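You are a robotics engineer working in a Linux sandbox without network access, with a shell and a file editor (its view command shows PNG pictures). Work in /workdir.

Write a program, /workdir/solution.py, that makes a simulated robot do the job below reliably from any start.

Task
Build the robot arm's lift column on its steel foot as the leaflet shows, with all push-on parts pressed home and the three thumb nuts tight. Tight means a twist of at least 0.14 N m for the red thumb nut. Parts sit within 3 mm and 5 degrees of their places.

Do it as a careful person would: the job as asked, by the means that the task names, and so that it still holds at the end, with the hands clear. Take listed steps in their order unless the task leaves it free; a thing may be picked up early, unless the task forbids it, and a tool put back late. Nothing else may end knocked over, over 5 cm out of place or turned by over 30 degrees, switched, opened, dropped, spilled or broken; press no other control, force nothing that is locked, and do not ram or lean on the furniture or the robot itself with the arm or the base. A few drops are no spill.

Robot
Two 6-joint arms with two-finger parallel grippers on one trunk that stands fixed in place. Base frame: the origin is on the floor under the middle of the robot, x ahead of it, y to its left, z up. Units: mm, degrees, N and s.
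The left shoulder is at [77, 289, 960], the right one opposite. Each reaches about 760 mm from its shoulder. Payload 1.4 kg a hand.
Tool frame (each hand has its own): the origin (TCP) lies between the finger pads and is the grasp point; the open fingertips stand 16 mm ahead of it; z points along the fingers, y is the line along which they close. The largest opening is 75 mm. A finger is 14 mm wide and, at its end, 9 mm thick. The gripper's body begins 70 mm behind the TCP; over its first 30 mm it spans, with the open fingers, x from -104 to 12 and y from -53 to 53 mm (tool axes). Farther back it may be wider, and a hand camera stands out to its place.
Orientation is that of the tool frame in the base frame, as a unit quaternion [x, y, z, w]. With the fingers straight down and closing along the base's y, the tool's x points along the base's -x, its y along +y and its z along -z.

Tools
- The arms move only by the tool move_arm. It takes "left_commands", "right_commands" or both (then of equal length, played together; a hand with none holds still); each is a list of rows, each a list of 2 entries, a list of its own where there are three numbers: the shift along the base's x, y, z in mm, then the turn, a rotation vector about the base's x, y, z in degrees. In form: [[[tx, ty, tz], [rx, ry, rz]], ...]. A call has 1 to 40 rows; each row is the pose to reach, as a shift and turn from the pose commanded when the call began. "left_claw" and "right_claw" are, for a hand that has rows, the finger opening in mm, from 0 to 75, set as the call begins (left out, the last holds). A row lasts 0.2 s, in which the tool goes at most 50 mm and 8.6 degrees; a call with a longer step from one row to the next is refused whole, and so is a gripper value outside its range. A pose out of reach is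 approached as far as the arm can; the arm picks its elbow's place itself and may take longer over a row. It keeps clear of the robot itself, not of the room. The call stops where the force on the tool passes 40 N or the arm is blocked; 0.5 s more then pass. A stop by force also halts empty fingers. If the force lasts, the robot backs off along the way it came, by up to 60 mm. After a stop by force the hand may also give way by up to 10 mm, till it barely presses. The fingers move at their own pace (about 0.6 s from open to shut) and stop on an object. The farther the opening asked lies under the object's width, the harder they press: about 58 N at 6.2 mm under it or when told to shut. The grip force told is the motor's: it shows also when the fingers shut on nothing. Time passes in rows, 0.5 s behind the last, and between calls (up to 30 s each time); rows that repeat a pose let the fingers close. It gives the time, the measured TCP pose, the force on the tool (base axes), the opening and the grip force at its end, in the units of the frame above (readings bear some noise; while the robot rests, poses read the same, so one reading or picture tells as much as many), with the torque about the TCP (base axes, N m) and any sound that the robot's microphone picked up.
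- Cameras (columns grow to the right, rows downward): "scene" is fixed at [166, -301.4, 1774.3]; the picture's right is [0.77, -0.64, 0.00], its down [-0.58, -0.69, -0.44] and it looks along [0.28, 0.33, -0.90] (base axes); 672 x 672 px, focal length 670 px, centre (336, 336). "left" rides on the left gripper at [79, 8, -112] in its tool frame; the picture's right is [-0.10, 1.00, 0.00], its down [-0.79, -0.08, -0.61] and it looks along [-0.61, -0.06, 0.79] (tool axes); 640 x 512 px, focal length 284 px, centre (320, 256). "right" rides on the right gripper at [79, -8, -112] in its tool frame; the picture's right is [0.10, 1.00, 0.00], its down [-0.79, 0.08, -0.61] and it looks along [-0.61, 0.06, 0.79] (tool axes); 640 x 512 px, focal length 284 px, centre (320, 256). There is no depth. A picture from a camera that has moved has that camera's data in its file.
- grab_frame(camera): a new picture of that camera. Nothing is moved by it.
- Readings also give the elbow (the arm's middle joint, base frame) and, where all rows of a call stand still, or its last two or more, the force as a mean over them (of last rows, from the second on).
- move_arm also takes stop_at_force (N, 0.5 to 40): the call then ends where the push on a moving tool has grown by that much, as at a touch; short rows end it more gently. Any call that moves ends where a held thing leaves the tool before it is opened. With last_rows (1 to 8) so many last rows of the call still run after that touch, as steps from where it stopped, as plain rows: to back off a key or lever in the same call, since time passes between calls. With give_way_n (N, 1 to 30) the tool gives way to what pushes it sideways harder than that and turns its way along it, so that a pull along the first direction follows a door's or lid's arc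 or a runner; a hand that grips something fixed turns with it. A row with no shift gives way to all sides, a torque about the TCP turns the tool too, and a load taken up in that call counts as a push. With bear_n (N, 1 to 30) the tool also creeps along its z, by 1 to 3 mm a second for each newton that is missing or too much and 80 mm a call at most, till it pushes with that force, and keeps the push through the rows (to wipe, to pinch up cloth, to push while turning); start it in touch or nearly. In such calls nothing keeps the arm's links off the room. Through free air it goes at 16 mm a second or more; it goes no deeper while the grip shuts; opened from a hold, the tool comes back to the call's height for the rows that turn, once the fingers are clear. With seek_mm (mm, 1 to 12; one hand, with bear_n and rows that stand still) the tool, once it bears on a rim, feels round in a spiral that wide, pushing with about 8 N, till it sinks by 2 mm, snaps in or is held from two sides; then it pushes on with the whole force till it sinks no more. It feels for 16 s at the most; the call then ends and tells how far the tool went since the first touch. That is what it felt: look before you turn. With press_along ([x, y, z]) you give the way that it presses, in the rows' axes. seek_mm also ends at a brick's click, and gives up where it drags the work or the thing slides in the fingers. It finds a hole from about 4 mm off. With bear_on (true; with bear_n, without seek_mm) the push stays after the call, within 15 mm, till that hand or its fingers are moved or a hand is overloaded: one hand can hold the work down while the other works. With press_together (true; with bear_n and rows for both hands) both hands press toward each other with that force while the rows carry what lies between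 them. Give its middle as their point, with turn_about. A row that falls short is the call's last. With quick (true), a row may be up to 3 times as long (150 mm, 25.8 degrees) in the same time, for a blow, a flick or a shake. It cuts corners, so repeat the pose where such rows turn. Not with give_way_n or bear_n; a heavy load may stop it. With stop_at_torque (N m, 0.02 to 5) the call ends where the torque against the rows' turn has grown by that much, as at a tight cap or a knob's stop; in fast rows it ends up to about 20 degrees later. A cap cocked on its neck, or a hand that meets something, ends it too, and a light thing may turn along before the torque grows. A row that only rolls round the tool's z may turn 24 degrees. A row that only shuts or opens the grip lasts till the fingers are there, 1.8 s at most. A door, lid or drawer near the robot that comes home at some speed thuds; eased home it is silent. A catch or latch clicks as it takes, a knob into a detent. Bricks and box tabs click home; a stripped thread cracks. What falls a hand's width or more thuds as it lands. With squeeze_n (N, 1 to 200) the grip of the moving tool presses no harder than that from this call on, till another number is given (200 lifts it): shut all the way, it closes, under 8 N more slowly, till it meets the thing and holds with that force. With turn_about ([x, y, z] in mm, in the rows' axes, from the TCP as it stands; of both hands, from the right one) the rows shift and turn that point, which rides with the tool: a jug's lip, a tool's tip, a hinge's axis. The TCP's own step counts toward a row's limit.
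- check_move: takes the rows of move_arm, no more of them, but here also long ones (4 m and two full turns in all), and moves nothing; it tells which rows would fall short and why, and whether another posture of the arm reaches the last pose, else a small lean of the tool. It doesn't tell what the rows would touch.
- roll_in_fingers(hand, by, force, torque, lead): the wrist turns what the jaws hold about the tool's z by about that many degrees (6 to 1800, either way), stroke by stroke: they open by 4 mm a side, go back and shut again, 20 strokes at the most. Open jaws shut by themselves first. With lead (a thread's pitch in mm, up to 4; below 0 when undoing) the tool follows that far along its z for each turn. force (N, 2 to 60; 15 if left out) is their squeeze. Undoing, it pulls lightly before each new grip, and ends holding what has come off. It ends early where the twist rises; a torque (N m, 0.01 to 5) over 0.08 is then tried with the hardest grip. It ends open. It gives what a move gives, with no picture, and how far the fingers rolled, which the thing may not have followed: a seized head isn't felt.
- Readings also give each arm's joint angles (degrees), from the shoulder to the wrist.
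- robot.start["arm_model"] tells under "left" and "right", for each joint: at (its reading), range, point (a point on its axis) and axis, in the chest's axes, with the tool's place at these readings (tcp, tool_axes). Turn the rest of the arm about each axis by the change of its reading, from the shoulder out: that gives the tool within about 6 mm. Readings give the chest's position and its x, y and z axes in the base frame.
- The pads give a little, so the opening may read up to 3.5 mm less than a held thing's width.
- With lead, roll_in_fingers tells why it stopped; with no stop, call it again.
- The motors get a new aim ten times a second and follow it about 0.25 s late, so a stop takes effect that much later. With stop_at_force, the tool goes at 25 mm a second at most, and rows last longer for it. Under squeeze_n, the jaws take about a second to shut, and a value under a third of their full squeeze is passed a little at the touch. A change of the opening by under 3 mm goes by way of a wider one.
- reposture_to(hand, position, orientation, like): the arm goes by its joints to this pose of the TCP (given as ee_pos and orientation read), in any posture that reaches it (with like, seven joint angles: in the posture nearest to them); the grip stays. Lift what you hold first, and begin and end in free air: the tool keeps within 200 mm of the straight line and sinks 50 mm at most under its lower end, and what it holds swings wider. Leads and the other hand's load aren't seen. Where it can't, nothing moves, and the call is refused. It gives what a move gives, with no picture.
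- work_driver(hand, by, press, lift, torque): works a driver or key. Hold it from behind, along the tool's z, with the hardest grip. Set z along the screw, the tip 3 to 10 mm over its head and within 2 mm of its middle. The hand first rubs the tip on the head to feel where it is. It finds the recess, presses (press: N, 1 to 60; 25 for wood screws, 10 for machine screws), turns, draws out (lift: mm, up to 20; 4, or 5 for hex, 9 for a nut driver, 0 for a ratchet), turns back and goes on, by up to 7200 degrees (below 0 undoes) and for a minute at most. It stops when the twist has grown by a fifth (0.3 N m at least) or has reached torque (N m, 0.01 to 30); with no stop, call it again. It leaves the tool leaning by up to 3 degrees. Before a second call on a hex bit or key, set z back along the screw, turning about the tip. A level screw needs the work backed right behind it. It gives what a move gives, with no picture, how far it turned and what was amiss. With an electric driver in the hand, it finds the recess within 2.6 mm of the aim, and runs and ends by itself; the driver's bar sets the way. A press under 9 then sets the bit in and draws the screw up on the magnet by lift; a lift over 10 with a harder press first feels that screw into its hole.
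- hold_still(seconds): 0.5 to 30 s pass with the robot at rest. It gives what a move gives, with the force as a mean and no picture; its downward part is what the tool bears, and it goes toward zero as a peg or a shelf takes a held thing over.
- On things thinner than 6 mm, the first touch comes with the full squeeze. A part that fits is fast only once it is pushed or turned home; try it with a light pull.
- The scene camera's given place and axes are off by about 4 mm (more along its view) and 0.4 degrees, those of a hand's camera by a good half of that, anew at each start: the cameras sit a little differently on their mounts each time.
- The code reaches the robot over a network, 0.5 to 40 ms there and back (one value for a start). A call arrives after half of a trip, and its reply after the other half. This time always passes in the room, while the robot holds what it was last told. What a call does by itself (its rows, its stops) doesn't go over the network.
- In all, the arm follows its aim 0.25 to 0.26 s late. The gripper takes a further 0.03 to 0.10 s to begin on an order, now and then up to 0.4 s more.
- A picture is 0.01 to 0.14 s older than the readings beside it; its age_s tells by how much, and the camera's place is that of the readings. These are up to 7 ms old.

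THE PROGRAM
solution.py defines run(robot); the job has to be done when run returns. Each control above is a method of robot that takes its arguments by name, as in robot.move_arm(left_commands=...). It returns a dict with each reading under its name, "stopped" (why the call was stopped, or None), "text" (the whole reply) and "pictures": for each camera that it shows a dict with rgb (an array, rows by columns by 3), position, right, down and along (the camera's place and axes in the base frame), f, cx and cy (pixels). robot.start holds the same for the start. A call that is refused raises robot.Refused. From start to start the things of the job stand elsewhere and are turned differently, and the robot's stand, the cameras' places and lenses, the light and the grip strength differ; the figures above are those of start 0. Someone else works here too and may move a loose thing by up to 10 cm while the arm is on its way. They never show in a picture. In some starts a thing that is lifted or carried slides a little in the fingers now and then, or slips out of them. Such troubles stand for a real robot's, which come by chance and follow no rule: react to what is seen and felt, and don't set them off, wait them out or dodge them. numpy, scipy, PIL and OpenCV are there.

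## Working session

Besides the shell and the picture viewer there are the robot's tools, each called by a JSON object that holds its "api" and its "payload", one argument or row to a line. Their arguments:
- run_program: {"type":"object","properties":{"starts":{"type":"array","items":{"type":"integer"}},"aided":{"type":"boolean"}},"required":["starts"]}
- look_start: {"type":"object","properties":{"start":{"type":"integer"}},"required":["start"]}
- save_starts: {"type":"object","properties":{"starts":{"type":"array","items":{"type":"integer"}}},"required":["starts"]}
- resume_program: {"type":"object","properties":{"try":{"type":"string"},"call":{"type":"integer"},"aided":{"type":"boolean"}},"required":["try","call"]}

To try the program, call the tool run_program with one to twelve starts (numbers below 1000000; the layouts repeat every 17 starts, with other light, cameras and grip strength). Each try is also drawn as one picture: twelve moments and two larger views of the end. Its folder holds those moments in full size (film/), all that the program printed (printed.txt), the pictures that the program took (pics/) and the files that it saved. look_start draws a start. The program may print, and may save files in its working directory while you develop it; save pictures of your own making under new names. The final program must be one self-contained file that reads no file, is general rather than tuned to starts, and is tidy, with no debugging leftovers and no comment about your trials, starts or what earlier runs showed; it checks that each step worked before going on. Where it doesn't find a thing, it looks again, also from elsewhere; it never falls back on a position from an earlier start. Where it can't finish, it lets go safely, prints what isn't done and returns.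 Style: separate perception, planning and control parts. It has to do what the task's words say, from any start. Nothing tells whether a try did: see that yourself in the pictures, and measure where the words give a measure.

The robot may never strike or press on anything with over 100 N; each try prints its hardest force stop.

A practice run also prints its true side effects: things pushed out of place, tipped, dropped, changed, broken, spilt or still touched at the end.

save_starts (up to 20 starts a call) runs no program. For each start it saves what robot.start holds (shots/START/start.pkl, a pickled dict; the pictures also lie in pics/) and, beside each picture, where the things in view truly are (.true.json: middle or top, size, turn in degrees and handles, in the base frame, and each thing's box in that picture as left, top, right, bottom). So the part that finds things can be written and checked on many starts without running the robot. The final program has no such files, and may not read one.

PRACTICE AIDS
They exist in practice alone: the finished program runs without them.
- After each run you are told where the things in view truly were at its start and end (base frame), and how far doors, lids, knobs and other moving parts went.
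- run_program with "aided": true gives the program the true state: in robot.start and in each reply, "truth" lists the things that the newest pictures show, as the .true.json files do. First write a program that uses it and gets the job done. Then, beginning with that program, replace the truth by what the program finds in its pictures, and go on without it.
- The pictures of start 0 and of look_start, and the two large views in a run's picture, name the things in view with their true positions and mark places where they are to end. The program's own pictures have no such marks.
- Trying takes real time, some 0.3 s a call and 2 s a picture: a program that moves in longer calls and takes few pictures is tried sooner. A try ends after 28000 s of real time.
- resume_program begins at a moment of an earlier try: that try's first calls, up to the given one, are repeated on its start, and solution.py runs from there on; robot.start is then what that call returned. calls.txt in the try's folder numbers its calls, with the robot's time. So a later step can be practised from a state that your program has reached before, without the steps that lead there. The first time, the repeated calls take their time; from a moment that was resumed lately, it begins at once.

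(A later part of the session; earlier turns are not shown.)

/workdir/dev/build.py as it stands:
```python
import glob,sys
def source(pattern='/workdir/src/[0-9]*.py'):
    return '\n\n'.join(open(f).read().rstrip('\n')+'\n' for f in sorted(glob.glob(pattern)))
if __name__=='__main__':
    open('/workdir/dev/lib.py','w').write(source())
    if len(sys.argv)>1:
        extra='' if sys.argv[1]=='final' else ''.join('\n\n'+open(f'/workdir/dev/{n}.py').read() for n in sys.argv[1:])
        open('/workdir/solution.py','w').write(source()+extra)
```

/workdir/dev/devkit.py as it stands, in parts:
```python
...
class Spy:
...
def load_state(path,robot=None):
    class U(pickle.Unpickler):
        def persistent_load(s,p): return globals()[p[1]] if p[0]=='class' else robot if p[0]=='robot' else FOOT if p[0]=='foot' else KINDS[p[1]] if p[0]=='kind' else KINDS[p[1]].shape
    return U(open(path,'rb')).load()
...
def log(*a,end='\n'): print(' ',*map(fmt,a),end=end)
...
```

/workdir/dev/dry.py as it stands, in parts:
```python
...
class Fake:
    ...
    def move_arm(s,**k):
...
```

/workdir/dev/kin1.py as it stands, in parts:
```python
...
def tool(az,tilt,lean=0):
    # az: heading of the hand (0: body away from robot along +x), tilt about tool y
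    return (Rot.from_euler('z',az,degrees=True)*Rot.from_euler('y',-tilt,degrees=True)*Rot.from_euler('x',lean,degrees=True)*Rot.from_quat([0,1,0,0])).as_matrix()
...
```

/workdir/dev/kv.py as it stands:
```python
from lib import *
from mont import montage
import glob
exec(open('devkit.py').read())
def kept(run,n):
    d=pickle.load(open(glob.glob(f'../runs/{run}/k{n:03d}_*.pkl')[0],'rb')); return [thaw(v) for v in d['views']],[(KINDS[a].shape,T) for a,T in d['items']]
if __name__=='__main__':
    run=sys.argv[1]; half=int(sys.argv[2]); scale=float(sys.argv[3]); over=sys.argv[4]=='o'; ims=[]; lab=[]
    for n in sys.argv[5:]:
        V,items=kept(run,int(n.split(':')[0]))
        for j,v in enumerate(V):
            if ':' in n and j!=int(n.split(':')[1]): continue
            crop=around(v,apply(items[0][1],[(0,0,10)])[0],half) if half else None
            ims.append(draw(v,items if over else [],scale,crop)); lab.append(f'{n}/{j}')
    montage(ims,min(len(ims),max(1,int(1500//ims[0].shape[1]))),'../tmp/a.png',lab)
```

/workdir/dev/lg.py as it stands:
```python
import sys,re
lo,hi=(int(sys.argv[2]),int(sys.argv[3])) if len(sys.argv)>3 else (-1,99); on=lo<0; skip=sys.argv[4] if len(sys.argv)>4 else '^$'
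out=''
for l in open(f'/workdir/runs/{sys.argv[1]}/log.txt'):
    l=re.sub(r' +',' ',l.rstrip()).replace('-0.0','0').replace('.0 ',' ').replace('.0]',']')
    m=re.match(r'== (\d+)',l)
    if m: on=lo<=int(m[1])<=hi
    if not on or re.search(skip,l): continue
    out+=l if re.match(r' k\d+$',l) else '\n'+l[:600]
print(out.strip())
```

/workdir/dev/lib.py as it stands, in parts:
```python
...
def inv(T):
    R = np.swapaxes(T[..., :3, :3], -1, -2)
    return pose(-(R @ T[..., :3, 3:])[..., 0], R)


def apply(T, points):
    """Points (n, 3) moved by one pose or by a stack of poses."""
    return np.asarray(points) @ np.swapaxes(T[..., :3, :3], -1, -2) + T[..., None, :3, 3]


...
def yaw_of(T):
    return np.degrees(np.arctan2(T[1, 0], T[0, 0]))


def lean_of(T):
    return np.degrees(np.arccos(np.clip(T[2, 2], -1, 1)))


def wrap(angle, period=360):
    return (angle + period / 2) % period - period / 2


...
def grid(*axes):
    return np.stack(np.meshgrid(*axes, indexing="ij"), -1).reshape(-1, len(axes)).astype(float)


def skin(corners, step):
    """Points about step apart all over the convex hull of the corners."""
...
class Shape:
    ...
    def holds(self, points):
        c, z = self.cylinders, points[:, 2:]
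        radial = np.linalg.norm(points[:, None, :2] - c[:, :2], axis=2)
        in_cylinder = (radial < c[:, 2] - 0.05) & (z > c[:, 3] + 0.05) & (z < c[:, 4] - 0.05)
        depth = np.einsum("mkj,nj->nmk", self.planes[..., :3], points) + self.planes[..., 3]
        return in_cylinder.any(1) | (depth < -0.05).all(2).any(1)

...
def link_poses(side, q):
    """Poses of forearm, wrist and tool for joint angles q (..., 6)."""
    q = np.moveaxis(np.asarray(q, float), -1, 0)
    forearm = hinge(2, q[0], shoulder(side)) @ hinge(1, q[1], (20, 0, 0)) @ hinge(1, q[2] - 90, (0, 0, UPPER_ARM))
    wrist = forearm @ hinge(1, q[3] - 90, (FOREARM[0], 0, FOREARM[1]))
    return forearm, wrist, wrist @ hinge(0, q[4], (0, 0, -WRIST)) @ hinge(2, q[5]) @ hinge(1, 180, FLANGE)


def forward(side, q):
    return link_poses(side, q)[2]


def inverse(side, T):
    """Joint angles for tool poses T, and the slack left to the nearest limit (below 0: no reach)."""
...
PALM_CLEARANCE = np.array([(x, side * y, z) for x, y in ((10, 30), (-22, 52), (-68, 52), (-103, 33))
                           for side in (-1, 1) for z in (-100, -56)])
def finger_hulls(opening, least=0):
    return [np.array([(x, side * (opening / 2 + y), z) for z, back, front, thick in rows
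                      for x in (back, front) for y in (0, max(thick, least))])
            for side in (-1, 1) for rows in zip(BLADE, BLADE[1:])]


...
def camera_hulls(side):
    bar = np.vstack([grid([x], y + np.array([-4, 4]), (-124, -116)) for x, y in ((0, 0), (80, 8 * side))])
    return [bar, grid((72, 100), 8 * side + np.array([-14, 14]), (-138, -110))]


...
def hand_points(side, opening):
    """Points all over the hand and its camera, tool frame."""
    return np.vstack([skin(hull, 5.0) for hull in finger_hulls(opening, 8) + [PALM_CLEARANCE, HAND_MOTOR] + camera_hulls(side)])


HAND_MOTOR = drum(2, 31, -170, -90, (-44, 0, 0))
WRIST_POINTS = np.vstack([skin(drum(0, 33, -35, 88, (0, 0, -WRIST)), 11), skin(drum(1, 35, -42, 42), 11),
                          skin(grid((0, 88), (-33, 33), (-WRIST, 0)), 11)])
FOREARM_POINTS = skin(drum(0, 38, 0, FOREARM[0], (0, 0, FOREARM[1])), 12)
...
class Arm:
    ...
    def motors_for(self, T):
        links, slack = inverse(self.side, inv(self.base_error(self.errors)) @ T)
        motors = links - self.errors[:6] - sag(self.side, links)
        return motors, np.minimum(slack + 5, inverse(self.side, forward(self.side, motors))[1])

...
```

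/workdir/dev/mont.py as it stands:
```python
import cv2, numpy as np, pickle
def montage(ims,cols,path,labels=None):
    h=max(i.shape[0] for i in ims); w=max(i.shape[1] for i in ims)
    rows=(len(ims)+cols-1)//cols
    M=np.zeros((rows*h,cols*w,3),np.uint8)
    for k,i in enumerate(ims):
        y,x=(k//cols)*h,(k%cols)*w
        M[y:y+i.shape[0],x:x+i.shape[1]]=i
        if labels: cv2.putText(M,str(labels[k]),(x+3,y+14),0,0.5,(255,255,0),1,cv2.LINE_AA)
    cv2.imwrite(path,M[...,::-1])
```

```bash
cd /workdir/dev; for s in 0 1 10; do echo "--- $s"; python lg.py 020_start$s; done; cat ../tmp/dry.txt
```

```text
--- 0
19 rod 75 0 | err [1.2 3.4]
== 0 stepper motor (0, 0, 8) call 43 t 101.6 cpu 50
 plan False right merit 13.4 tilt -21 grip (0,0,24) 42 drop 0 heading 130.0
 pick fit 0.79 [-1.8 1.7 0.6 0.6] k1
 hold [-0.4 -0.7 -1 0.2 0.5 0]
 shut c50 F [-2.2 -1.1 -0.6] w 41.6
 set down c54 F [-1.8 0.4 4.8] w 41.6
 plan True left merit 24.6 tilt 60 grip (0,-14,29) 42 drop 0 heading 2.0
ERR Trouble('the right arm was stopped: row 6 (row 6: joint 4 at its end (1 is at the shoulder); short by 6 mm and 1 degrees)') run:1970 > fit_part:1852 > pick:1719 > park:1546 > travel:1541
--- 1
19 serv 85 1/-12 | err [0.7 1.5]
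== 0 stepper motor (0, 0, 8) call 38 t 86.2 cpu 35
 plan True left merit 15.9 tilt 51 grip (0,0,24) 42 drop 0 heading 3.0
 pick fit 0.81 [-0.3 -0.7 -0.2 -0.8] k1
 hold [-0.6 0.2 0.3 0.3 -0.2 -0.3]
 shut c44 F [0.4 -1.4 1.9] w 41.6
 vantage 0.88 9
 anchor (0.77,0.73) [0.5 0.6 -0.9] [-0.3 0.1 0.6] held 0.71 [0 0.4 0.3 0 0 -0.6] k2
 off [-0.7 1.6 9.8 0.2 0.2 -0.7]
 anchor (0.78,0.73) [0.2 1.2 -0.9] [-0.4 0 0.4] held 0.65 [-0.2 0.2 0 -0.2 0.1 0.5] k3
 off [-0.4 0.8 0.8 0 0.4 0.3]
 7:8.1 [0.3 -0.5] -1.50; 0:1.7 [0.7 -0.6] -1.70;
 anchor (0.84,0.72) [0.4 0.9 -0.9] [-0.4 -0.1 0.3] held 0.53 [0.5 -0.5 0.1 0.5 -0.6 -0.1] k4
 off [0.9 0.3 1.7 0.6 -0.5 0.1] truth (([0.6 0.5],[10 70],0,0))
 seen at (-0.36,0.73) truth (([0.6 0.5],[8 68],0,0)) k5
== 1 limit switch (0, -52, 56) call 59 t 132.6 cpu 50
 plan False left merit 21 tilt 8 grip (0,0,12.5) 19.4 drop 0 heading -150.0
 pick fit 0.90 [0.5 1 0 -0.1] k6
 hold [-0.3 0.9 -0.5 0.2 0.2 -0.2]
 shut c66 F [-1.3 1.3 2] w 18.6
 set down c70 F [-1.6 3.4 0.7] w 18.6 stopped in row 5 (left hand): the force on the too
 plan True left merit 28.1 tilt 32 grip (0,0,12.5) 6.9 drop 0 heading -87.0
 pick fit 0.93 [0.7 -1.1 -0.3 -0.2] k7
 hold [0.4 0.1 0.1 -0.1 0.2 0]
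 shut c78 F [-1.1 2.2 0.8] w 5.8
 vantage 0.34 14
 anchor (0.72,0.72) [0.9 0.1 -0.1] [-2.4 -0.3 -2.2] held 0.75 [-0.4 -0.6 0.4 -0.1 -1.3 -0.4] k8
 off [-1.4 0.6 10.4 -0.3 -1.2 -0.2]
 anchor (0.68,0.70) [1.3 0.4 0.2] [-2 -0.2 -2.4] held 0.69 [0.7 -0.1 -0.1 -0.1 -1.9 -0.4] k9
 off [0.4 -0.7 -0.1 0 -1.9 -0.9]
 anchor (0.69,0.70) [1.3 0.6 0] [-2.4 -0.4 -2.5] held 0.69 [0.2 -0.1 0 -0.1 -0.3 -0.3] k10
 off [1.1 0 -0.1 -0.1 -0.6 -0.6]
 2:4 [-0.3 -0.4] 5.1; m1:3 [0 -0.5] 5.6; m-0:2.3 [-0.1 -0.8] 7.4;
 bear 5 at -0.3 c93 d [-0.3 -0.5] F [-1.6 1.4 0.8] w 5.8 snap
 anchor (0.68,0.70) [0.9 0.5 0.1] [-2.3 -0.5 -2.5] held 0.75 [-0.4 0.1 -0.1 0.1 0.9 -0.2] k11
 off [0.6 -0.5 0.2 -0.3 0.8 -0.2] truth (([1 -52.1],[56 83],1,3))
 seen at (0.12,0.87) truth (([1 -52.1],[56 83],1,3)) k12
== 2 shaft coupler (0, 0, 56) call 99 t 200.7 cpu 64
 plan True right merit 26.7 tilt -18 grip (0,0,8) 18.7 drop 0 heading 165.0
 pick fit 0.88 [-1.3 -0.4 -0.2 0] k13
 hold [-0.2 0.2 -0.1 0 0.1 -0.2]
 shut c106 F [0.6 0 0.8] w 17.6
 vantage 0.37 6
 anchor (0.74,0.72) [-0.9 0.3 -0.8] [0.9 0.1 -0.7] held 0.77 [0.4 -0.4 1.4 -0.5 -0.1 0] k14
 off [1.9 -0.6 8.4 -0.5 -0.4 0]
 anchor (0.69,0.71) [-1.8 1.3 -1.1] [0.9 -0.2 -0.5] held 0.78 [0.1 0 0.1 -0.1 -0.3 0] k15
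 off [1.3 -0.4 0 0 -0.6 0]
 8:8.8 [-0.6 0.1] 1.60; 1:4 [-0.7 0.5] 7.6; m0:4 [-0.6 0.5] 7.1; m0:3.9 [-1.2 0.1] 7.7; m0:3.9 [-0.3 -0.4] 9.5; m0:4.2 [0 0.3] 6.9; m1:4 [-0.4 0.9] 7.7; m0:3.6 [-1.1 0.6] 7.5; m0:3.5 [-2 -0.4] 8.7; m-0:3.5 [-1.3 -1.2] 8.8; m-0:3.7 [-0.1 -1.2] 7.6; m0:3.9 [0.5 -0.7] 7.6; m0:4.1 [0.3 0.7] 8.8; m1:3.8 [-0.3 1.5] 6.3; m0:3.5 [-1.1 1.6] 7.8; m0:3.3 [-1.8 0.5] 9.5; m-0:3.1 [-2.5 -0.8] 10.2; m-0:3.3 [-1.8 -1.8] 11.4; m-0:3.7 [-0.3 -2] 9.3; m0:3.8 [0.7 -1.7] 7.8; m0:4.2 [2 -0.9] 8.5; m1:4.2 [1.1 1.2] 8.1; m1:4 [0.4 2.1] 6.3; m0:3.5 [-0.6 2.7] 10.6; m0:3.5 [-2.1 2.2] 9.2; m-0:3.3 [-2.9 1] 8.9;
 anchor (0.67,0.71) [-1 0.9 0.3] [1.1 0.5 -0.6] held 0.81 [0 0.1 -0.2 0.2 0.1 0] k16
 off [-0.9 0.2 4.4 0 -0.1 0.4] truth (([0.8 1],[60 85],111,0))
 seen at (-1.23,0.90) truth (([0.8 1],[57 83],110,3)) k17
ERR Trouble('stuck') run:1970 > fit_part:1859 > insert:1838
--- 10
19 | err [0.6 3.3]
== 0 stepper motor (0, 0, 8) call 41 t 99 cpu 44
 plan False left merit 16.6 tilt 8 grip (0,0,24) 42 drop 0 heading -50.0
 pick fit 0.74 [0.8 0.3 -0.2 -0.4] k1
 hold [0.5 0.2 1.5 0.1 0.9 -0.3]
 shut c46 F [1.7 -0.2 1.1] w 41.6
 set down c50 F [1.5 -2.4 -0.4] w 41.6 stopped in row 3 (left hand): the force on the too
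 plan True right merit 21.6 tilt -21 grip (0,0,42) 4.6 drop 0 heading 164.3
ERR Trouble("the right arm was stopped: row 26 (row 26: the arm would meet the robot's body; short by 8 mm and 0 degrees)") run:1970 > fit_part:1852 > pick:1721 > travel:1541
S 1: moto l56; swit l-10; coup r-18; spin r16; stop r-21; stop r-21; stop r16 d60; carr l-15; bear r-21; bear r39; bear l39; serv r32; pini r0; plat l16; bear r16 d3; | calls 363 t 598 cpu 63
S 3: moto Rr16 r-5 m11 d6 SHAFT; swit Rr-10 r24; coup r0; spin r8; stop l8 d60; stop r-21; stop r16 d60; carr l-10 d25; bear r-18; bear r39; bear r-15; serv r0; pini l-5; plat l8; bear r16 d3; | calls 366 t 615 cpu 82
S 4: moto Rl8 l-21 SHAFT; swit r32; coup r-15; spin r8; stop r-21; stop r-21; stop l16 d60; carr Rr8 r24 d25; bear r-18; bear r-18; bear l32; serv r32; pini r0; plat l16; bear r8 d3; | calls 373 t 618 cpu 68
S 5: moto r-15 d6 SHAFT; swit r32; coup r-10; spin r24; stop r-21; stop r-21; stop r-21; carr ERR out of reach @; bear r32; bear l45; bear r32; serv r8; pini r8; plat l32; bear r16 d3; | calls 333 t 531 cpu 48
S 6: moto Rr32 l60; swit r32; coup r-18; spin r39; stop l-26; stop r-21; stop l45 d30; carr l45; bear l16; bear r39; bear r56; serv r39; pini r32; plat l16; bear l16 d3; | calls 375 t 590 cpu 50
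S 7: moto Rl32 r60; swit r32; coup r-18; spin r39; stop r45 d60; stop r-26; stop l-26; carr Rl0 r45; bear r51; bear r32; bear l39; serv r39; pini r45; plat Rl8 l39; bear r32 d3; | calls 393 t 632 cpu 72
S 8: moto Rl24 l56; swit r32; coup Rr24 r-15; spin r39; stop l24 d60; stop r-21; stop l-26; carr r45; bear l24; bear r45; bear r56; serv l39; pini r32; plat l24; bear r32 d3; | calls 378 t 598 cpu 60
S 9: moto Rl16 r-21; swit r32; coup r-21; spin l8; stop l8 d60; stop r-26; stop l-26; carr ERR out of reach @; bear l-18; bear r39; bear l-30; serv r-10; pini l39; plat l8; bear l0 d3; | calls 339 t 559 cpu 62
S 10: moto Rl0 r-21 SHAFT; swit r32; coup r-15; spin r16; stop l-21; stop l16 d60; stop r16 d60; carr Rl-15 l24 d25; bear r24; bear r45; bear l32; serv Rl0 l32; pini l-10; plat l32; bear r16 d3; | calls 373 t 603 cpu 79
S 11: moto ERR out of reach @; swit r-18; coup r-18; spin r24; stop r-21; stop r-21; 
```

```bash
cd /workdir/dev; python kv.py 020_start1 0 1.1 o 16 17; cat t23.py
```

```text
from lib import *
exec(open('devkit.py').read())
S,n,L=load_state(f'../runs/{sys.argv[1]}/error.pkl'); H=S.hands; L=L[0]; arm=L['arm']; T=L['T']; terrain=H.terrain(arm)
print(arm.name,arm.opening,{k:v for k,v in L.items() if np.ndim(v)==0})
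P=inv(H.bench.foot)@arm.pose; print('tool in foot',P[:3,3],wrap(yaw_of(P)-180),180-lean_of(P))
print(arm.posture,arm.solve(arm.pose))
for k in ('out','back'):
    print(k,len(L[k]),arm_room(terrain,arm.side,L[k],L['widest']),arm_room(terrain,arm.side,L[k],L['first'],at_work=True),forward(arm.side,L[k][-1])[:3,3]-forward(arm.side,L[k][0])[:3,3])
up=raised(arm.pose,np.arange(0,140,10.)); q,s=arm.solve(up); print(s,arm_room(terrain,arm.side,q,L['first'],at_work=True))
```

View /workdir/tmp/a.png

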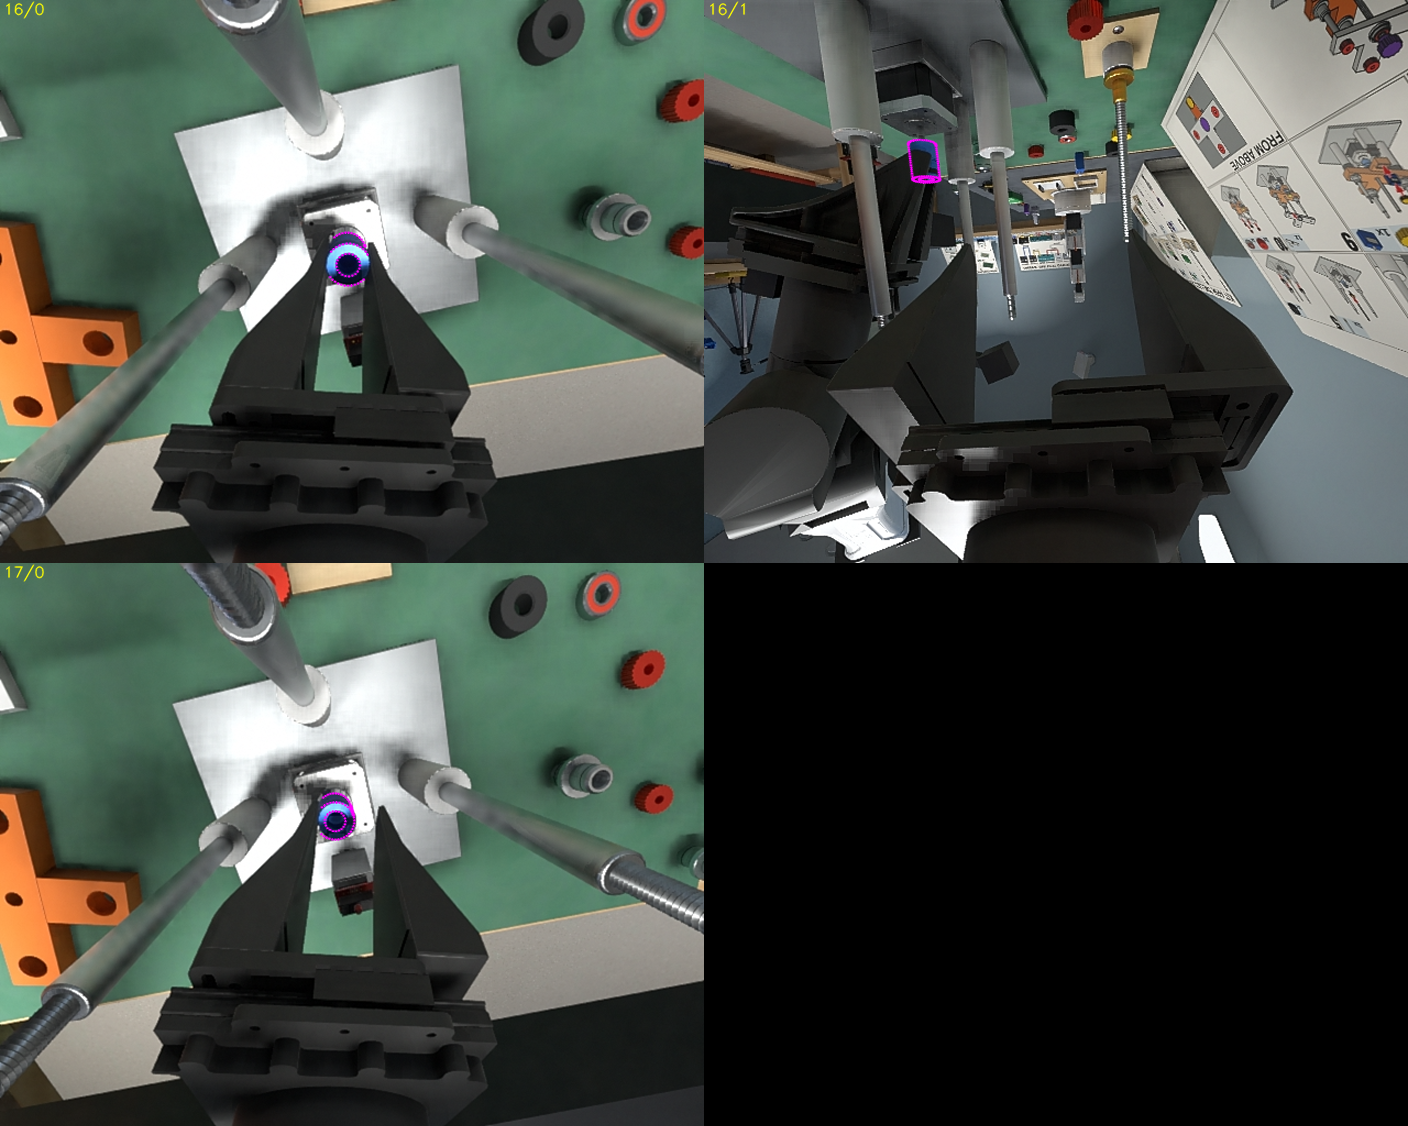

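```bash
cd /workdir/dev; python t23.py 020_start0; python t23.py 020_start10; tail -3 ../runs/020_start0/calls.txt | cut -c1-900
```

```text
right 74.5 {'arm': <lib.Arm object at 0x7f4eaf369e50>, 'opening': 75.0, 'first': 59.4, 'last': 75.0, 'widest': 75.0, 'claw': 75.0}
tool in foot [ 167.22 -102.8   271.03] -157.1058065774648 13.325709135758245
[ 37.19  17.44  80.2   84.57 -13.14  77.56] (array([ 37.19,  17.44,  80.2 ,  84.57, -13.14,  77.56]), np.float64(0.6122519771074906))
out 2 [13 24] [24 24] [0. 0. 7.]
back 1 [18] [24] [0. 0. 0.]
[  0.61  -1.77  -4.2   -6.7   -9.28 -11.96 -14.76 -17.73 -20.92 -24.44 -28.49 -33.66 -43.56 -44.27] [24 24 24 24 24 24 24 24 24 24 24 24 24 24]
right 22.7 {'arm': <lib.Arm object at 0x7f0146669e50>, 'opening': 22.6, 'first': 74.9, 'last': 22.6, 'widest': 74.9, 'claw': 22.6}
tool in foot [138.88 -80.66 107.5 ] -156.69360977837513 21.1346014415347
[ 58.16  21.69 116.92  53.56 -17.42  53.64] (array([ 58.16,  21.69, 116.92,  53.56, -17.42,  53.64]), np.float64(33.82724049897618))
out 1 [18] [24] [0. 0. 0.]
back 11 [18  9  4  2  2  2  2  2  2  2  2] [24 18  6  2  0  0  0  0  0  0  0] [  0.   0. -70.]
[33.83 31.67 29.5  27.32 25.14 22.95 20.76 18.57 16.37 14.17 11.97  9.76  7.54  5.32] [ 0  0  0  2  6 18 24 24 24 24 24 24 24 24]
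56 146.5 s move_arm
57 150.1 s move_arm
58 151.9 s move_arm
```

```bash
cd /workdir/dev; cat > t25.py <<'E'
from lib import *
exec(open('devkit.py').read())
from kv import kept
from scipy.spatial import cKDTree
run,k=sys.argv[1],int(sys.argv[2])
S,n,_=load_state(f'../runs/{run}/error.pkl'); b=S.bench
V,items=kept(run,k); v=V[0]; tool=inv(b.foot)@v.tool
print('tool in foot',tool[:3,3],wrap(yaw_of(tool)-180),180-lean_of(tool),v.opening)
fh=finger_hulls(v.opening); n=len(fh)//2
parts={'blades':np.vstack([skin(h,1.5) for h in fh]),'hull':np.vstack([skin(np.vstack(fh[:n]),1.5),skin(np.vstack(fh[n:]),1.5)]),'palm':skin(PALM_CLEARANCE,2),'motor':skin(HAND_MOTOR,2),'cam':np.vstack([skin(h,2) for h in camera_hulls(v.side)])}
for name,P in parts.items():
    Q=apply(tool,P)
    for i,(sh,T) in enumerate(b.built[:-1]):
        pts=apply(T,np.vstack([skin(p,1.5) for p in sh.pieces])); d,j=cKDTree(pts).query(Q); m=d.argmin()
        if d[m]<14: print(name,i,round(d[m],1),'hand pt',P[m],'at',pts[j[m]])
E
python t25.py 020_start1 16; cat ../tmp/dry.txt | tail -6
```

```text
tool in foot [-0.23 -2.04 84.38] -107.38719321395622 18.29056456205356 18
blades 1 6.2 hand pt [-3.86 -9.   16.  ] at [-2.26  0.45 68.  ]
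blades 2 9.2 hand pt [-38.29  14.56 -19.13] at [  0.37 -50.14  82.  ]
hull 1 6.3 hand pt [-2.87 -9.   16.  ] at [-2.26  0.45 68.  ]
hull 2 0.7 hand pt [-47.69  14.26  -9.81] at [ -1.7  -52.76  79.14]
palm 0 11.7 hand pt [ -6.81 -41.56 -56.75] at [-55.09  -3.75 135.29]
S 7: moto Rl32 r60; swit r32; coup r-18; spin r39; stop r45 d60; stop r-26; stop l-26; carr Rl0 r45; bear r51; bear r32; bear l39; serv r39; pini r45; plat Rl8 l39; bear r32 d3; | calls 393 t 632 cpu 72
S 8: moto Rl24 l56; swit r32; coup Rr24 r-15; spin r39; stop l24 d60; stop r-21; stop l-26; carr r45; bear l24; bear r45; bear r56; serv l39; pini r32; plat l24; bear r32 d3; | calls 378 t 598 cpu 60
S 9: moto Rl16 r-21; swit r32; coup r-21; spin l8; stop l8 d60; stop r-26; stop l-26; carr ERR out of reach @; bear l-18; bear r39; bear l-30; serv r-10; pini l39; plat l8; bear l0 d3; | calls 339 t 559 cpu 62
S 10: moto Rl0 r-21 SHAFT; swit r32; coup r-15; spin r16; stop l-21; stop l16 d60; stop r16 d60; carr Rl-15 l24 d25; bear r24; bear r45; bear l32; serv Rl0 l32; pini l-10; plat l32; bear r16 d3; | calls 373 t 603 cpu 79
S 11: moto ERR out of reach @; swit r-18; coup r-18; spin r24; stop r-21; stop r-21; stop r45 d30; carr l16 d10; bear l39; bear l45; bear l-18; serv ERR out of reach @; pini ERR out of reach @; plat l8; bear l16 d3; | calls 310 t 473 cpu 66
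S 12: moto Rl16 l-18; swit l-5; coup Rr-5 l-10; spin r32; stop r-21; stop l16 d60; stop r16 d60; carr ERR out of reach @; bear r-21; bear l-21; bear r45; serv Rl0 l0; pini r32; plat l8; bear l8 d3; | calls 353 t 574 cpu 65
```

```bash
cd /workdir/dev; cat > t26.py <<'E'
from lib import *
exec(open('devkit.py').read())
from kv import kept
from scipy.spatial import cKDTree
import glob,re,os
for log_ in sorted(glob.glob('../runs/01[0-9]_*/log.txt')):
    run=log_.split('/')[2]; step=None; last={}
    for l in open(log_):
        m=re.match(r'== (\d+)',l)
        if m: step=int(m[1])
        m=re.match(r'\s+k(\d+)',l)
        if m and step is not None and glob.glob(f'../runs/{run}/k{int(m[1]):03d}_sense.pkl'): last[step]=int(m[1])
    for step,k in last.items():
        try: S,n=load_state(f'../runs/{run}/state{step}.pkl')
        except Exception as e: print(run,step,'x',repr(e)[:40]); continue
        b=S.bench; V,items=kept(run,k); v=V[0]; tool=inv(b.foot)@v.tool
        fh=finger_hulls(v.opening); n=len(fh)//2; out=[]
        for name,P in {'blades':np.vstack([skin(h,2) for h in fh]),'hull':np.vstack([skin(np.vstack(fh[:n]),2),skin(np.vstack(fh[n:]),2)])}.items():
            Q=apply(tool,P[P[:,2]<5]); pts=np.vstack([apply(T,np.vstack([skin(p,2) for p in sh.pieces])) for sh,T in b.built[:5] ]+[np.zeros((0,3))]) if False else None
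            best=99; inside=0
            for sh,T in b.built:
                d=cKDTree(apply(T,sh.surface)).query(Q)[0].min(); best=min(best,d); inside+=sh.holds(apply(inv(T),Q)).sum()
            out.append(f'{name} {best:.1f}/{inside}')
        print(run,step,k,'z',round(tool[2,3]),'hd',round(wrap(yaw_of(tool)-180)),'tilt',round(np.degrees(np.arcsin(tool[2,0]))),*out)
E
timeout 500 python t26.py 2>&1 | tail -40
```

```text
014_start44 0 4 z 67 hd 130 tilt -67 blades 7.4/0 hull 4.1/0
016_start0 0 5 z 73 hd 132 tilt -71 blades 10.4/0 hull 8.8/0
016_start0 1 10 z 88 hd 91 tilt -29 blades 18.3/0 hull 18.3/0
016_start0 2 15 z 81 hd -116 tilt 18 blades 8.0/0 hull 0.8/13
016_start0 3 20 z 131 hd 112 tilt -36 blades 25.1/0 hull 20.3/0
016_start0 4 25 z 135 hd 168 tilt -46 blades 8.2/0 hull 8.1/0
016_start0 5 30 z 91 hd 108 tilt -55 blades 6.9/0 hull 6.9/0
016_start0 6 35 z 126 hd 47 tilt -46 blades 7.7/0 hull 7.7/0
016_start0 7 40 z 121 hd 126 tilt -70 blades 30.0/0 hull 29.5/0
016_start0 8 45 z 123 hd 0 tilt -60 blades 5.6/0 hull 3.1/0
016_start0 9 50 z 129 hd 120 tilt -32 blades 2.7/0 hull 2.8/0
016_start0 10 55 z 123 hd 34 tilt -78 blades 0.4/224 hull 0.4/150
016_start0 11 60 z 114 hd 92 tilt -38 blades 1.4/4 hull 0.5/11
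016_start2 0 5 z 62 hd 86 tilt -62 blades 11.2/0 hull 7.7/0
016_start2 1 12 z 85 hd 89 tilt -32 blades 16.4/0 hull 16.3/0
016_start2 2 18 z 79 hd -72 tilt 12 blades 8.4/0 hull 0.6/2
```

```bash
cd /workdir/dev; cat exp9.py | head -40; ls ../runs/015_start10; cat > t27.py <<'E'
from lib import *
exec(open('devkit.py').read())
from scipy.spatial import cKDTree
S,n,L=load_state(f'../runs/020_start10/error.pkl'); H=S.hands; L=L[0]; arm=L['arm']
tree=cKDTree(np.vstack([skin(p*[1,1,1],3) for p in [grid((100,152),(-452,452),(700,880))]]))
for tag,T in (('stop',arm.read_pose),('goal',forward(arm.side,arm.motors_for(L['T'])[0]))):
    q=inverse(arm.side,T)[0]; f,w,t=link_poses(arm.side,q); print(tag,T[:3,3],q)
    for name,P in (('hand',apply(t,hand_points(arm.side,23))),('wrist',apply(w,WRIST_POINTS)),('fore',apply(f,FOREARM_POINTS))):
        d,j=tree.query(P); m=d.argmin(); print(' ',name,d[m].round(1),P[m],apply(inv(t),P[[m]]))
E
python t27.py; tail -5 ../tmp/dry.txt
```

```text
def run(robot):
    sys.stdout=open('log.txt','w',buffering=1); robot=Spy(robot)
    arms=[Arm(robot,h) for h in SIDES]; b=truth_bench(robot.all); H=Hands(robot,arms,b); out=[]
    b.unseen.append((LOW_THINGS,pose((0,0,TABLE-30))))
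    def rec(arm,tag): out.append((tag,arm.side,arm.aim.copy(),arm.read_pose,arm.reading('contact_force'),arm.reading('wrist_torque'),arm.reading('joint angles')))
    def jac(side,q):
        T=forward(side,q+np.eye(7,6)*0.01)
        return np.c_[(T[:6,:3,3]-T[6,:3,3])/1000/np.radians(0.01),turn_vector(T[:6,:3,:3]@T[6,:3,:3].T)/0.01]
    C=np.array([.2,.15,.2,1.5,1.5,4])
    for arm,p,hd,tilt in ((arms[0],(480,350),10,40),(arms[0],(400,350),40,50),(arms[1],(330,-130),20,10),(arms[1],(330,-130),70,40)):
        H.park(H.partner(arm))
        T=tool_at((*p,TABLE+14),hd,tilt)
        H.travel(arm,raised(T,40),0)
        arm.slide(raised(T,-25),3,stop_at_force=6); rec(arm,'touch'); q=inverse(arm.side,arm.aim)[0]; J=jac(arm.side,q)
        for f in ((0,0,-5),(0,0,-10),(0,0,-15),(0,0,-20),(6,0,-20),(-6,0,-20),(0,6,-20),(0,-6,-20),(0,0,-20),(0,0,-10),(0,0,-3)):
            A=forward(arm.side,q+C*(J[:,:3]@f)); arm.send(line(arm.aim,A,5,2)); rec(arm,'press'); print(f,arm.reading('contact_force'),(arm.read_pose-forward(arm.side,q))[:3,3],arm.reply['stopped'] or '')
        arm.slide(raised(T,60),10,False)
        pickle.dump(out,open('stiff.pkl','wb'))
calls.txt
chk.pkl
film
film.png
log.txt
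pics
printed.txt
solution.py
stop [ 262.  -131.4  848.8] [ 57.9   21.76 116.89  54.18 -16.51  54.31]
  hand 28.9 [180.72 -68.82 883.28] [[-72.38  49.62 -63.33]]
  wrist 95.5 [194.74 -69.16 965.36] [[ -37.59   38.49 -138.16]]
  fore 166.8 [ 209.62  -43.   1036.57] [[ -28.92   15.61 -211.51]]
goal [ 262.09 -132.3   832.58] [ 57.72  23.75 118.42  50.64 -16.36  54.72]
  hand 27.0 [178.94 -65.16 881.19] [[-72.38  49.62 -78.  ]]
  wrist 81.6 [195.05 -70.21 949.37] [[ -37.81   38.49 -138.12]]
  fore 153.4 [ 209.23  -45.34 1022.34] [[ -27.77   17.04 -212.85]]
S 9: moto Rl16 r-21; swit r32; coup r-21; spin l8; stop l8 d60; stop r-26; stop l-26; carr ERR out of reach @; bear l-18; bear r39; bear l-30; serv r-10; pini l39; plat l8; bear l0 d3; | calls 339 t 559 cpu 62
S 10: moto Rl0 r-21 SHAFT; swit r32; coup r-15; spin r16; stop l-21; stop l16 d60; stop r16 d60; carr Rl-15 l24 d25; bear r24; bear r45; bear l32; serv Rl0 l32; pini l-10; plat l32; bear r16 d3; | calls 373 t 603 cpu 79
S 11: moto ERR out of reach @; swit r-18; coup r-18; spin r24; stop r-21; stop r-21; stop r45 d30; carr l16 d10; bear l39; bear l45; bear l-18; serv ERR out of reach @; pini ERR out of reach @; plat l8; bear l16 d3; | calls 310 t 473 cpu 66
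S 12: moto Rl16 l-18; swit l-5; coup Rr-5 l-10; spin r32; stop r-21; stop l16 d60; stop r16 d60; carr ERR out of reach @; bear r-21; bear l-21; bear r45; serv Rl0 l0; pini r32; plat l8; bear l8 d3; | calls 353 t 574 cpu 65
S 13: moto Rl8 r-26; swit r32; coup r-15; spin l8; stop l-26; stop l-21; stop l0 d60; carr Rl-18 l24 d25; bear l-21; bear r39; bear l-21; serv Rl-10 l32; pini r32; plat l8; bear l8 d3; | calls 386 t 646 cpu 87
```

```bash
cd /workdir/dev; cat > exp10.py <<'E'
def run(robot):
    robot=Spy(robot)
    def probe(tag):
        out=[]
        for dx in (0,3,6,9,12,15,-3,-6,-9,-12,-15,-20,-25):
            r=robot.check_move(right_commands=[[[dx,0,-16],[0,0,0]]]); out.append((dx,'X' if 'body' in r['text'] else '.'))
        print(tag,out)
    probe('22')
    robot.move_arm(right_commands=[[[0,0,30],[0,0,0]]],right_claw=75); r=robot.move_arm(right_commands=[[[40,0,0],[0,0,0]]]); print(r['right_ee_pos'])
    out=[]
    for dx in (0,3,6,9,12,15,-3,-6,-9,-12,-15,-20,-25):
        r=robot.check_move(right_commands=[[[dx-40,0,-46],[0,0,0]]]); out.append((dx,'X' if 'body' in r['text'] else '.'))
    print('75',out)
E
python build.py devkit exp10
```

```text
(no output)
```

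{"api": "resume_program", "payload": {
  "try": "020_start10",
  "call": 55,
  "aided": true
}}

```text
start 10: the program ran to its end; ended at 145 s after 28 calls; force stops 0; side effects: lift foot is still touched; picture: runs/021_start10/film.png
truly, at the start (base frame, mm): column foot middle [348.0, 10.0, 838.0], turned -90.0 degrees; stepper motor middle [481.0, 181.0, 772.0], turned -96.0 degrees; orange carriage middle [300.0, 227.0, 751.0], turned -79.0 degrees; blue micro servo middle [468.0, 68.0, 758.0], turned 80.0 degrees; white top plate middle [570.0, 306.0, 749.0], turned 4.0 degrees; red-sealed ball bearing middle [516.0, -95.0, 746.0], turned 104.0 degrees; black bump stop middle [422.0, 180.0, 750.0], turned -178.0 degrees; flanged rod bearing middle [429.0, -126.0, 760.0], turned 47.0 degrees; black bump stop middle [364.0, -120.0, 750.0], turned 176.0 degrees; flanged rod bearing middle [408.0, -196.0, 760.0], turned 87.0 degrees; black bump stop middle [518.0, -296.0, 750.0], turned 144.0 degrees; flanged rod bearing middle [280.0, -229.0, 760.0], turned -116.0 degrees; blue shaft coupler middle [310.0, -154.0, 754.0], turned 158.0 degrees; threaded spindle middle [493.0, -45.0, 815.0], turned -90.0 degrees; limit switch module middle [474.0, -203.0, 755.0], turned -8.0 degrees; yellow pinion middle [239.0, -73.0, 749.0], turned 36.0 degrees
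truly, at the end (base frame, mm): column foot middle [348.0, 10.0, 838.0], turned -90.0 degrees; stepper motor middle [261.0, -131.0, 772.0], turned -140.0 degrees; orange carriage middle [300.0, 227.0, 751.0], turned -79.0 degrees; blue micro servo middle [468.0, 68.0, 758.0], turned 80.0 degrees; white top plate middle [570.0, 306.0, 749.0], turned 4.0 degrees; red-sealed ball bearing middle [516.0, -95.0, 746.0], turned 104.0 degrees; black bump stop middle [422.0, 180.0, 750.0], turned -178.0 degrees; flanged rod bearing middle [429.0, -126.0, 760.0], turned 47.0 degrees; black bump stop middle [364.0, -120.0, 750.0], turned 176.0 degrees; flanged rod bearing middle [408.0, -196.0, 760.0], turned 87.0 degrees; black bump stop middle [518.0, -296.0, 750.0], turned 144.0 degrees; flanged rod bearing middle [280.0, -229.0, 760.0], turned -116.0 degrees; blue shaft coupler middle [310.0, -154.0, 754.0], turned 158.0 degrees; threaded spindle middle [493.0, -45.0, 815.0], turned -90.0 degrees; limit switch module middle [474.0, -203.0, 755.0], turned -8.0 degrees; yellow pinion middle [239.0, -73.0, 749.0], turned 36.0 degrees
22 [(0, '.'), (3, '.'), (6, '.'), (9, '.'), (12, '.'), (15, '.'), (-3, '.'), (-6, '.'), (-9, '.'), (-12, '.'), (-15, '.'), (-20, '.'), (-25, 'X')]
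[302.1, -129.3, 878.2]
75 [(0, 'X'), (3, '.'), (6, '.'), (9, '.'), (12, '.'), (15, '.'), (-3, 'X'), (-6, 'X'), (-9, 'X'), (-12, 'X'), (-15, 'X'), (-20, 'X'), (-25, 'X')]
```

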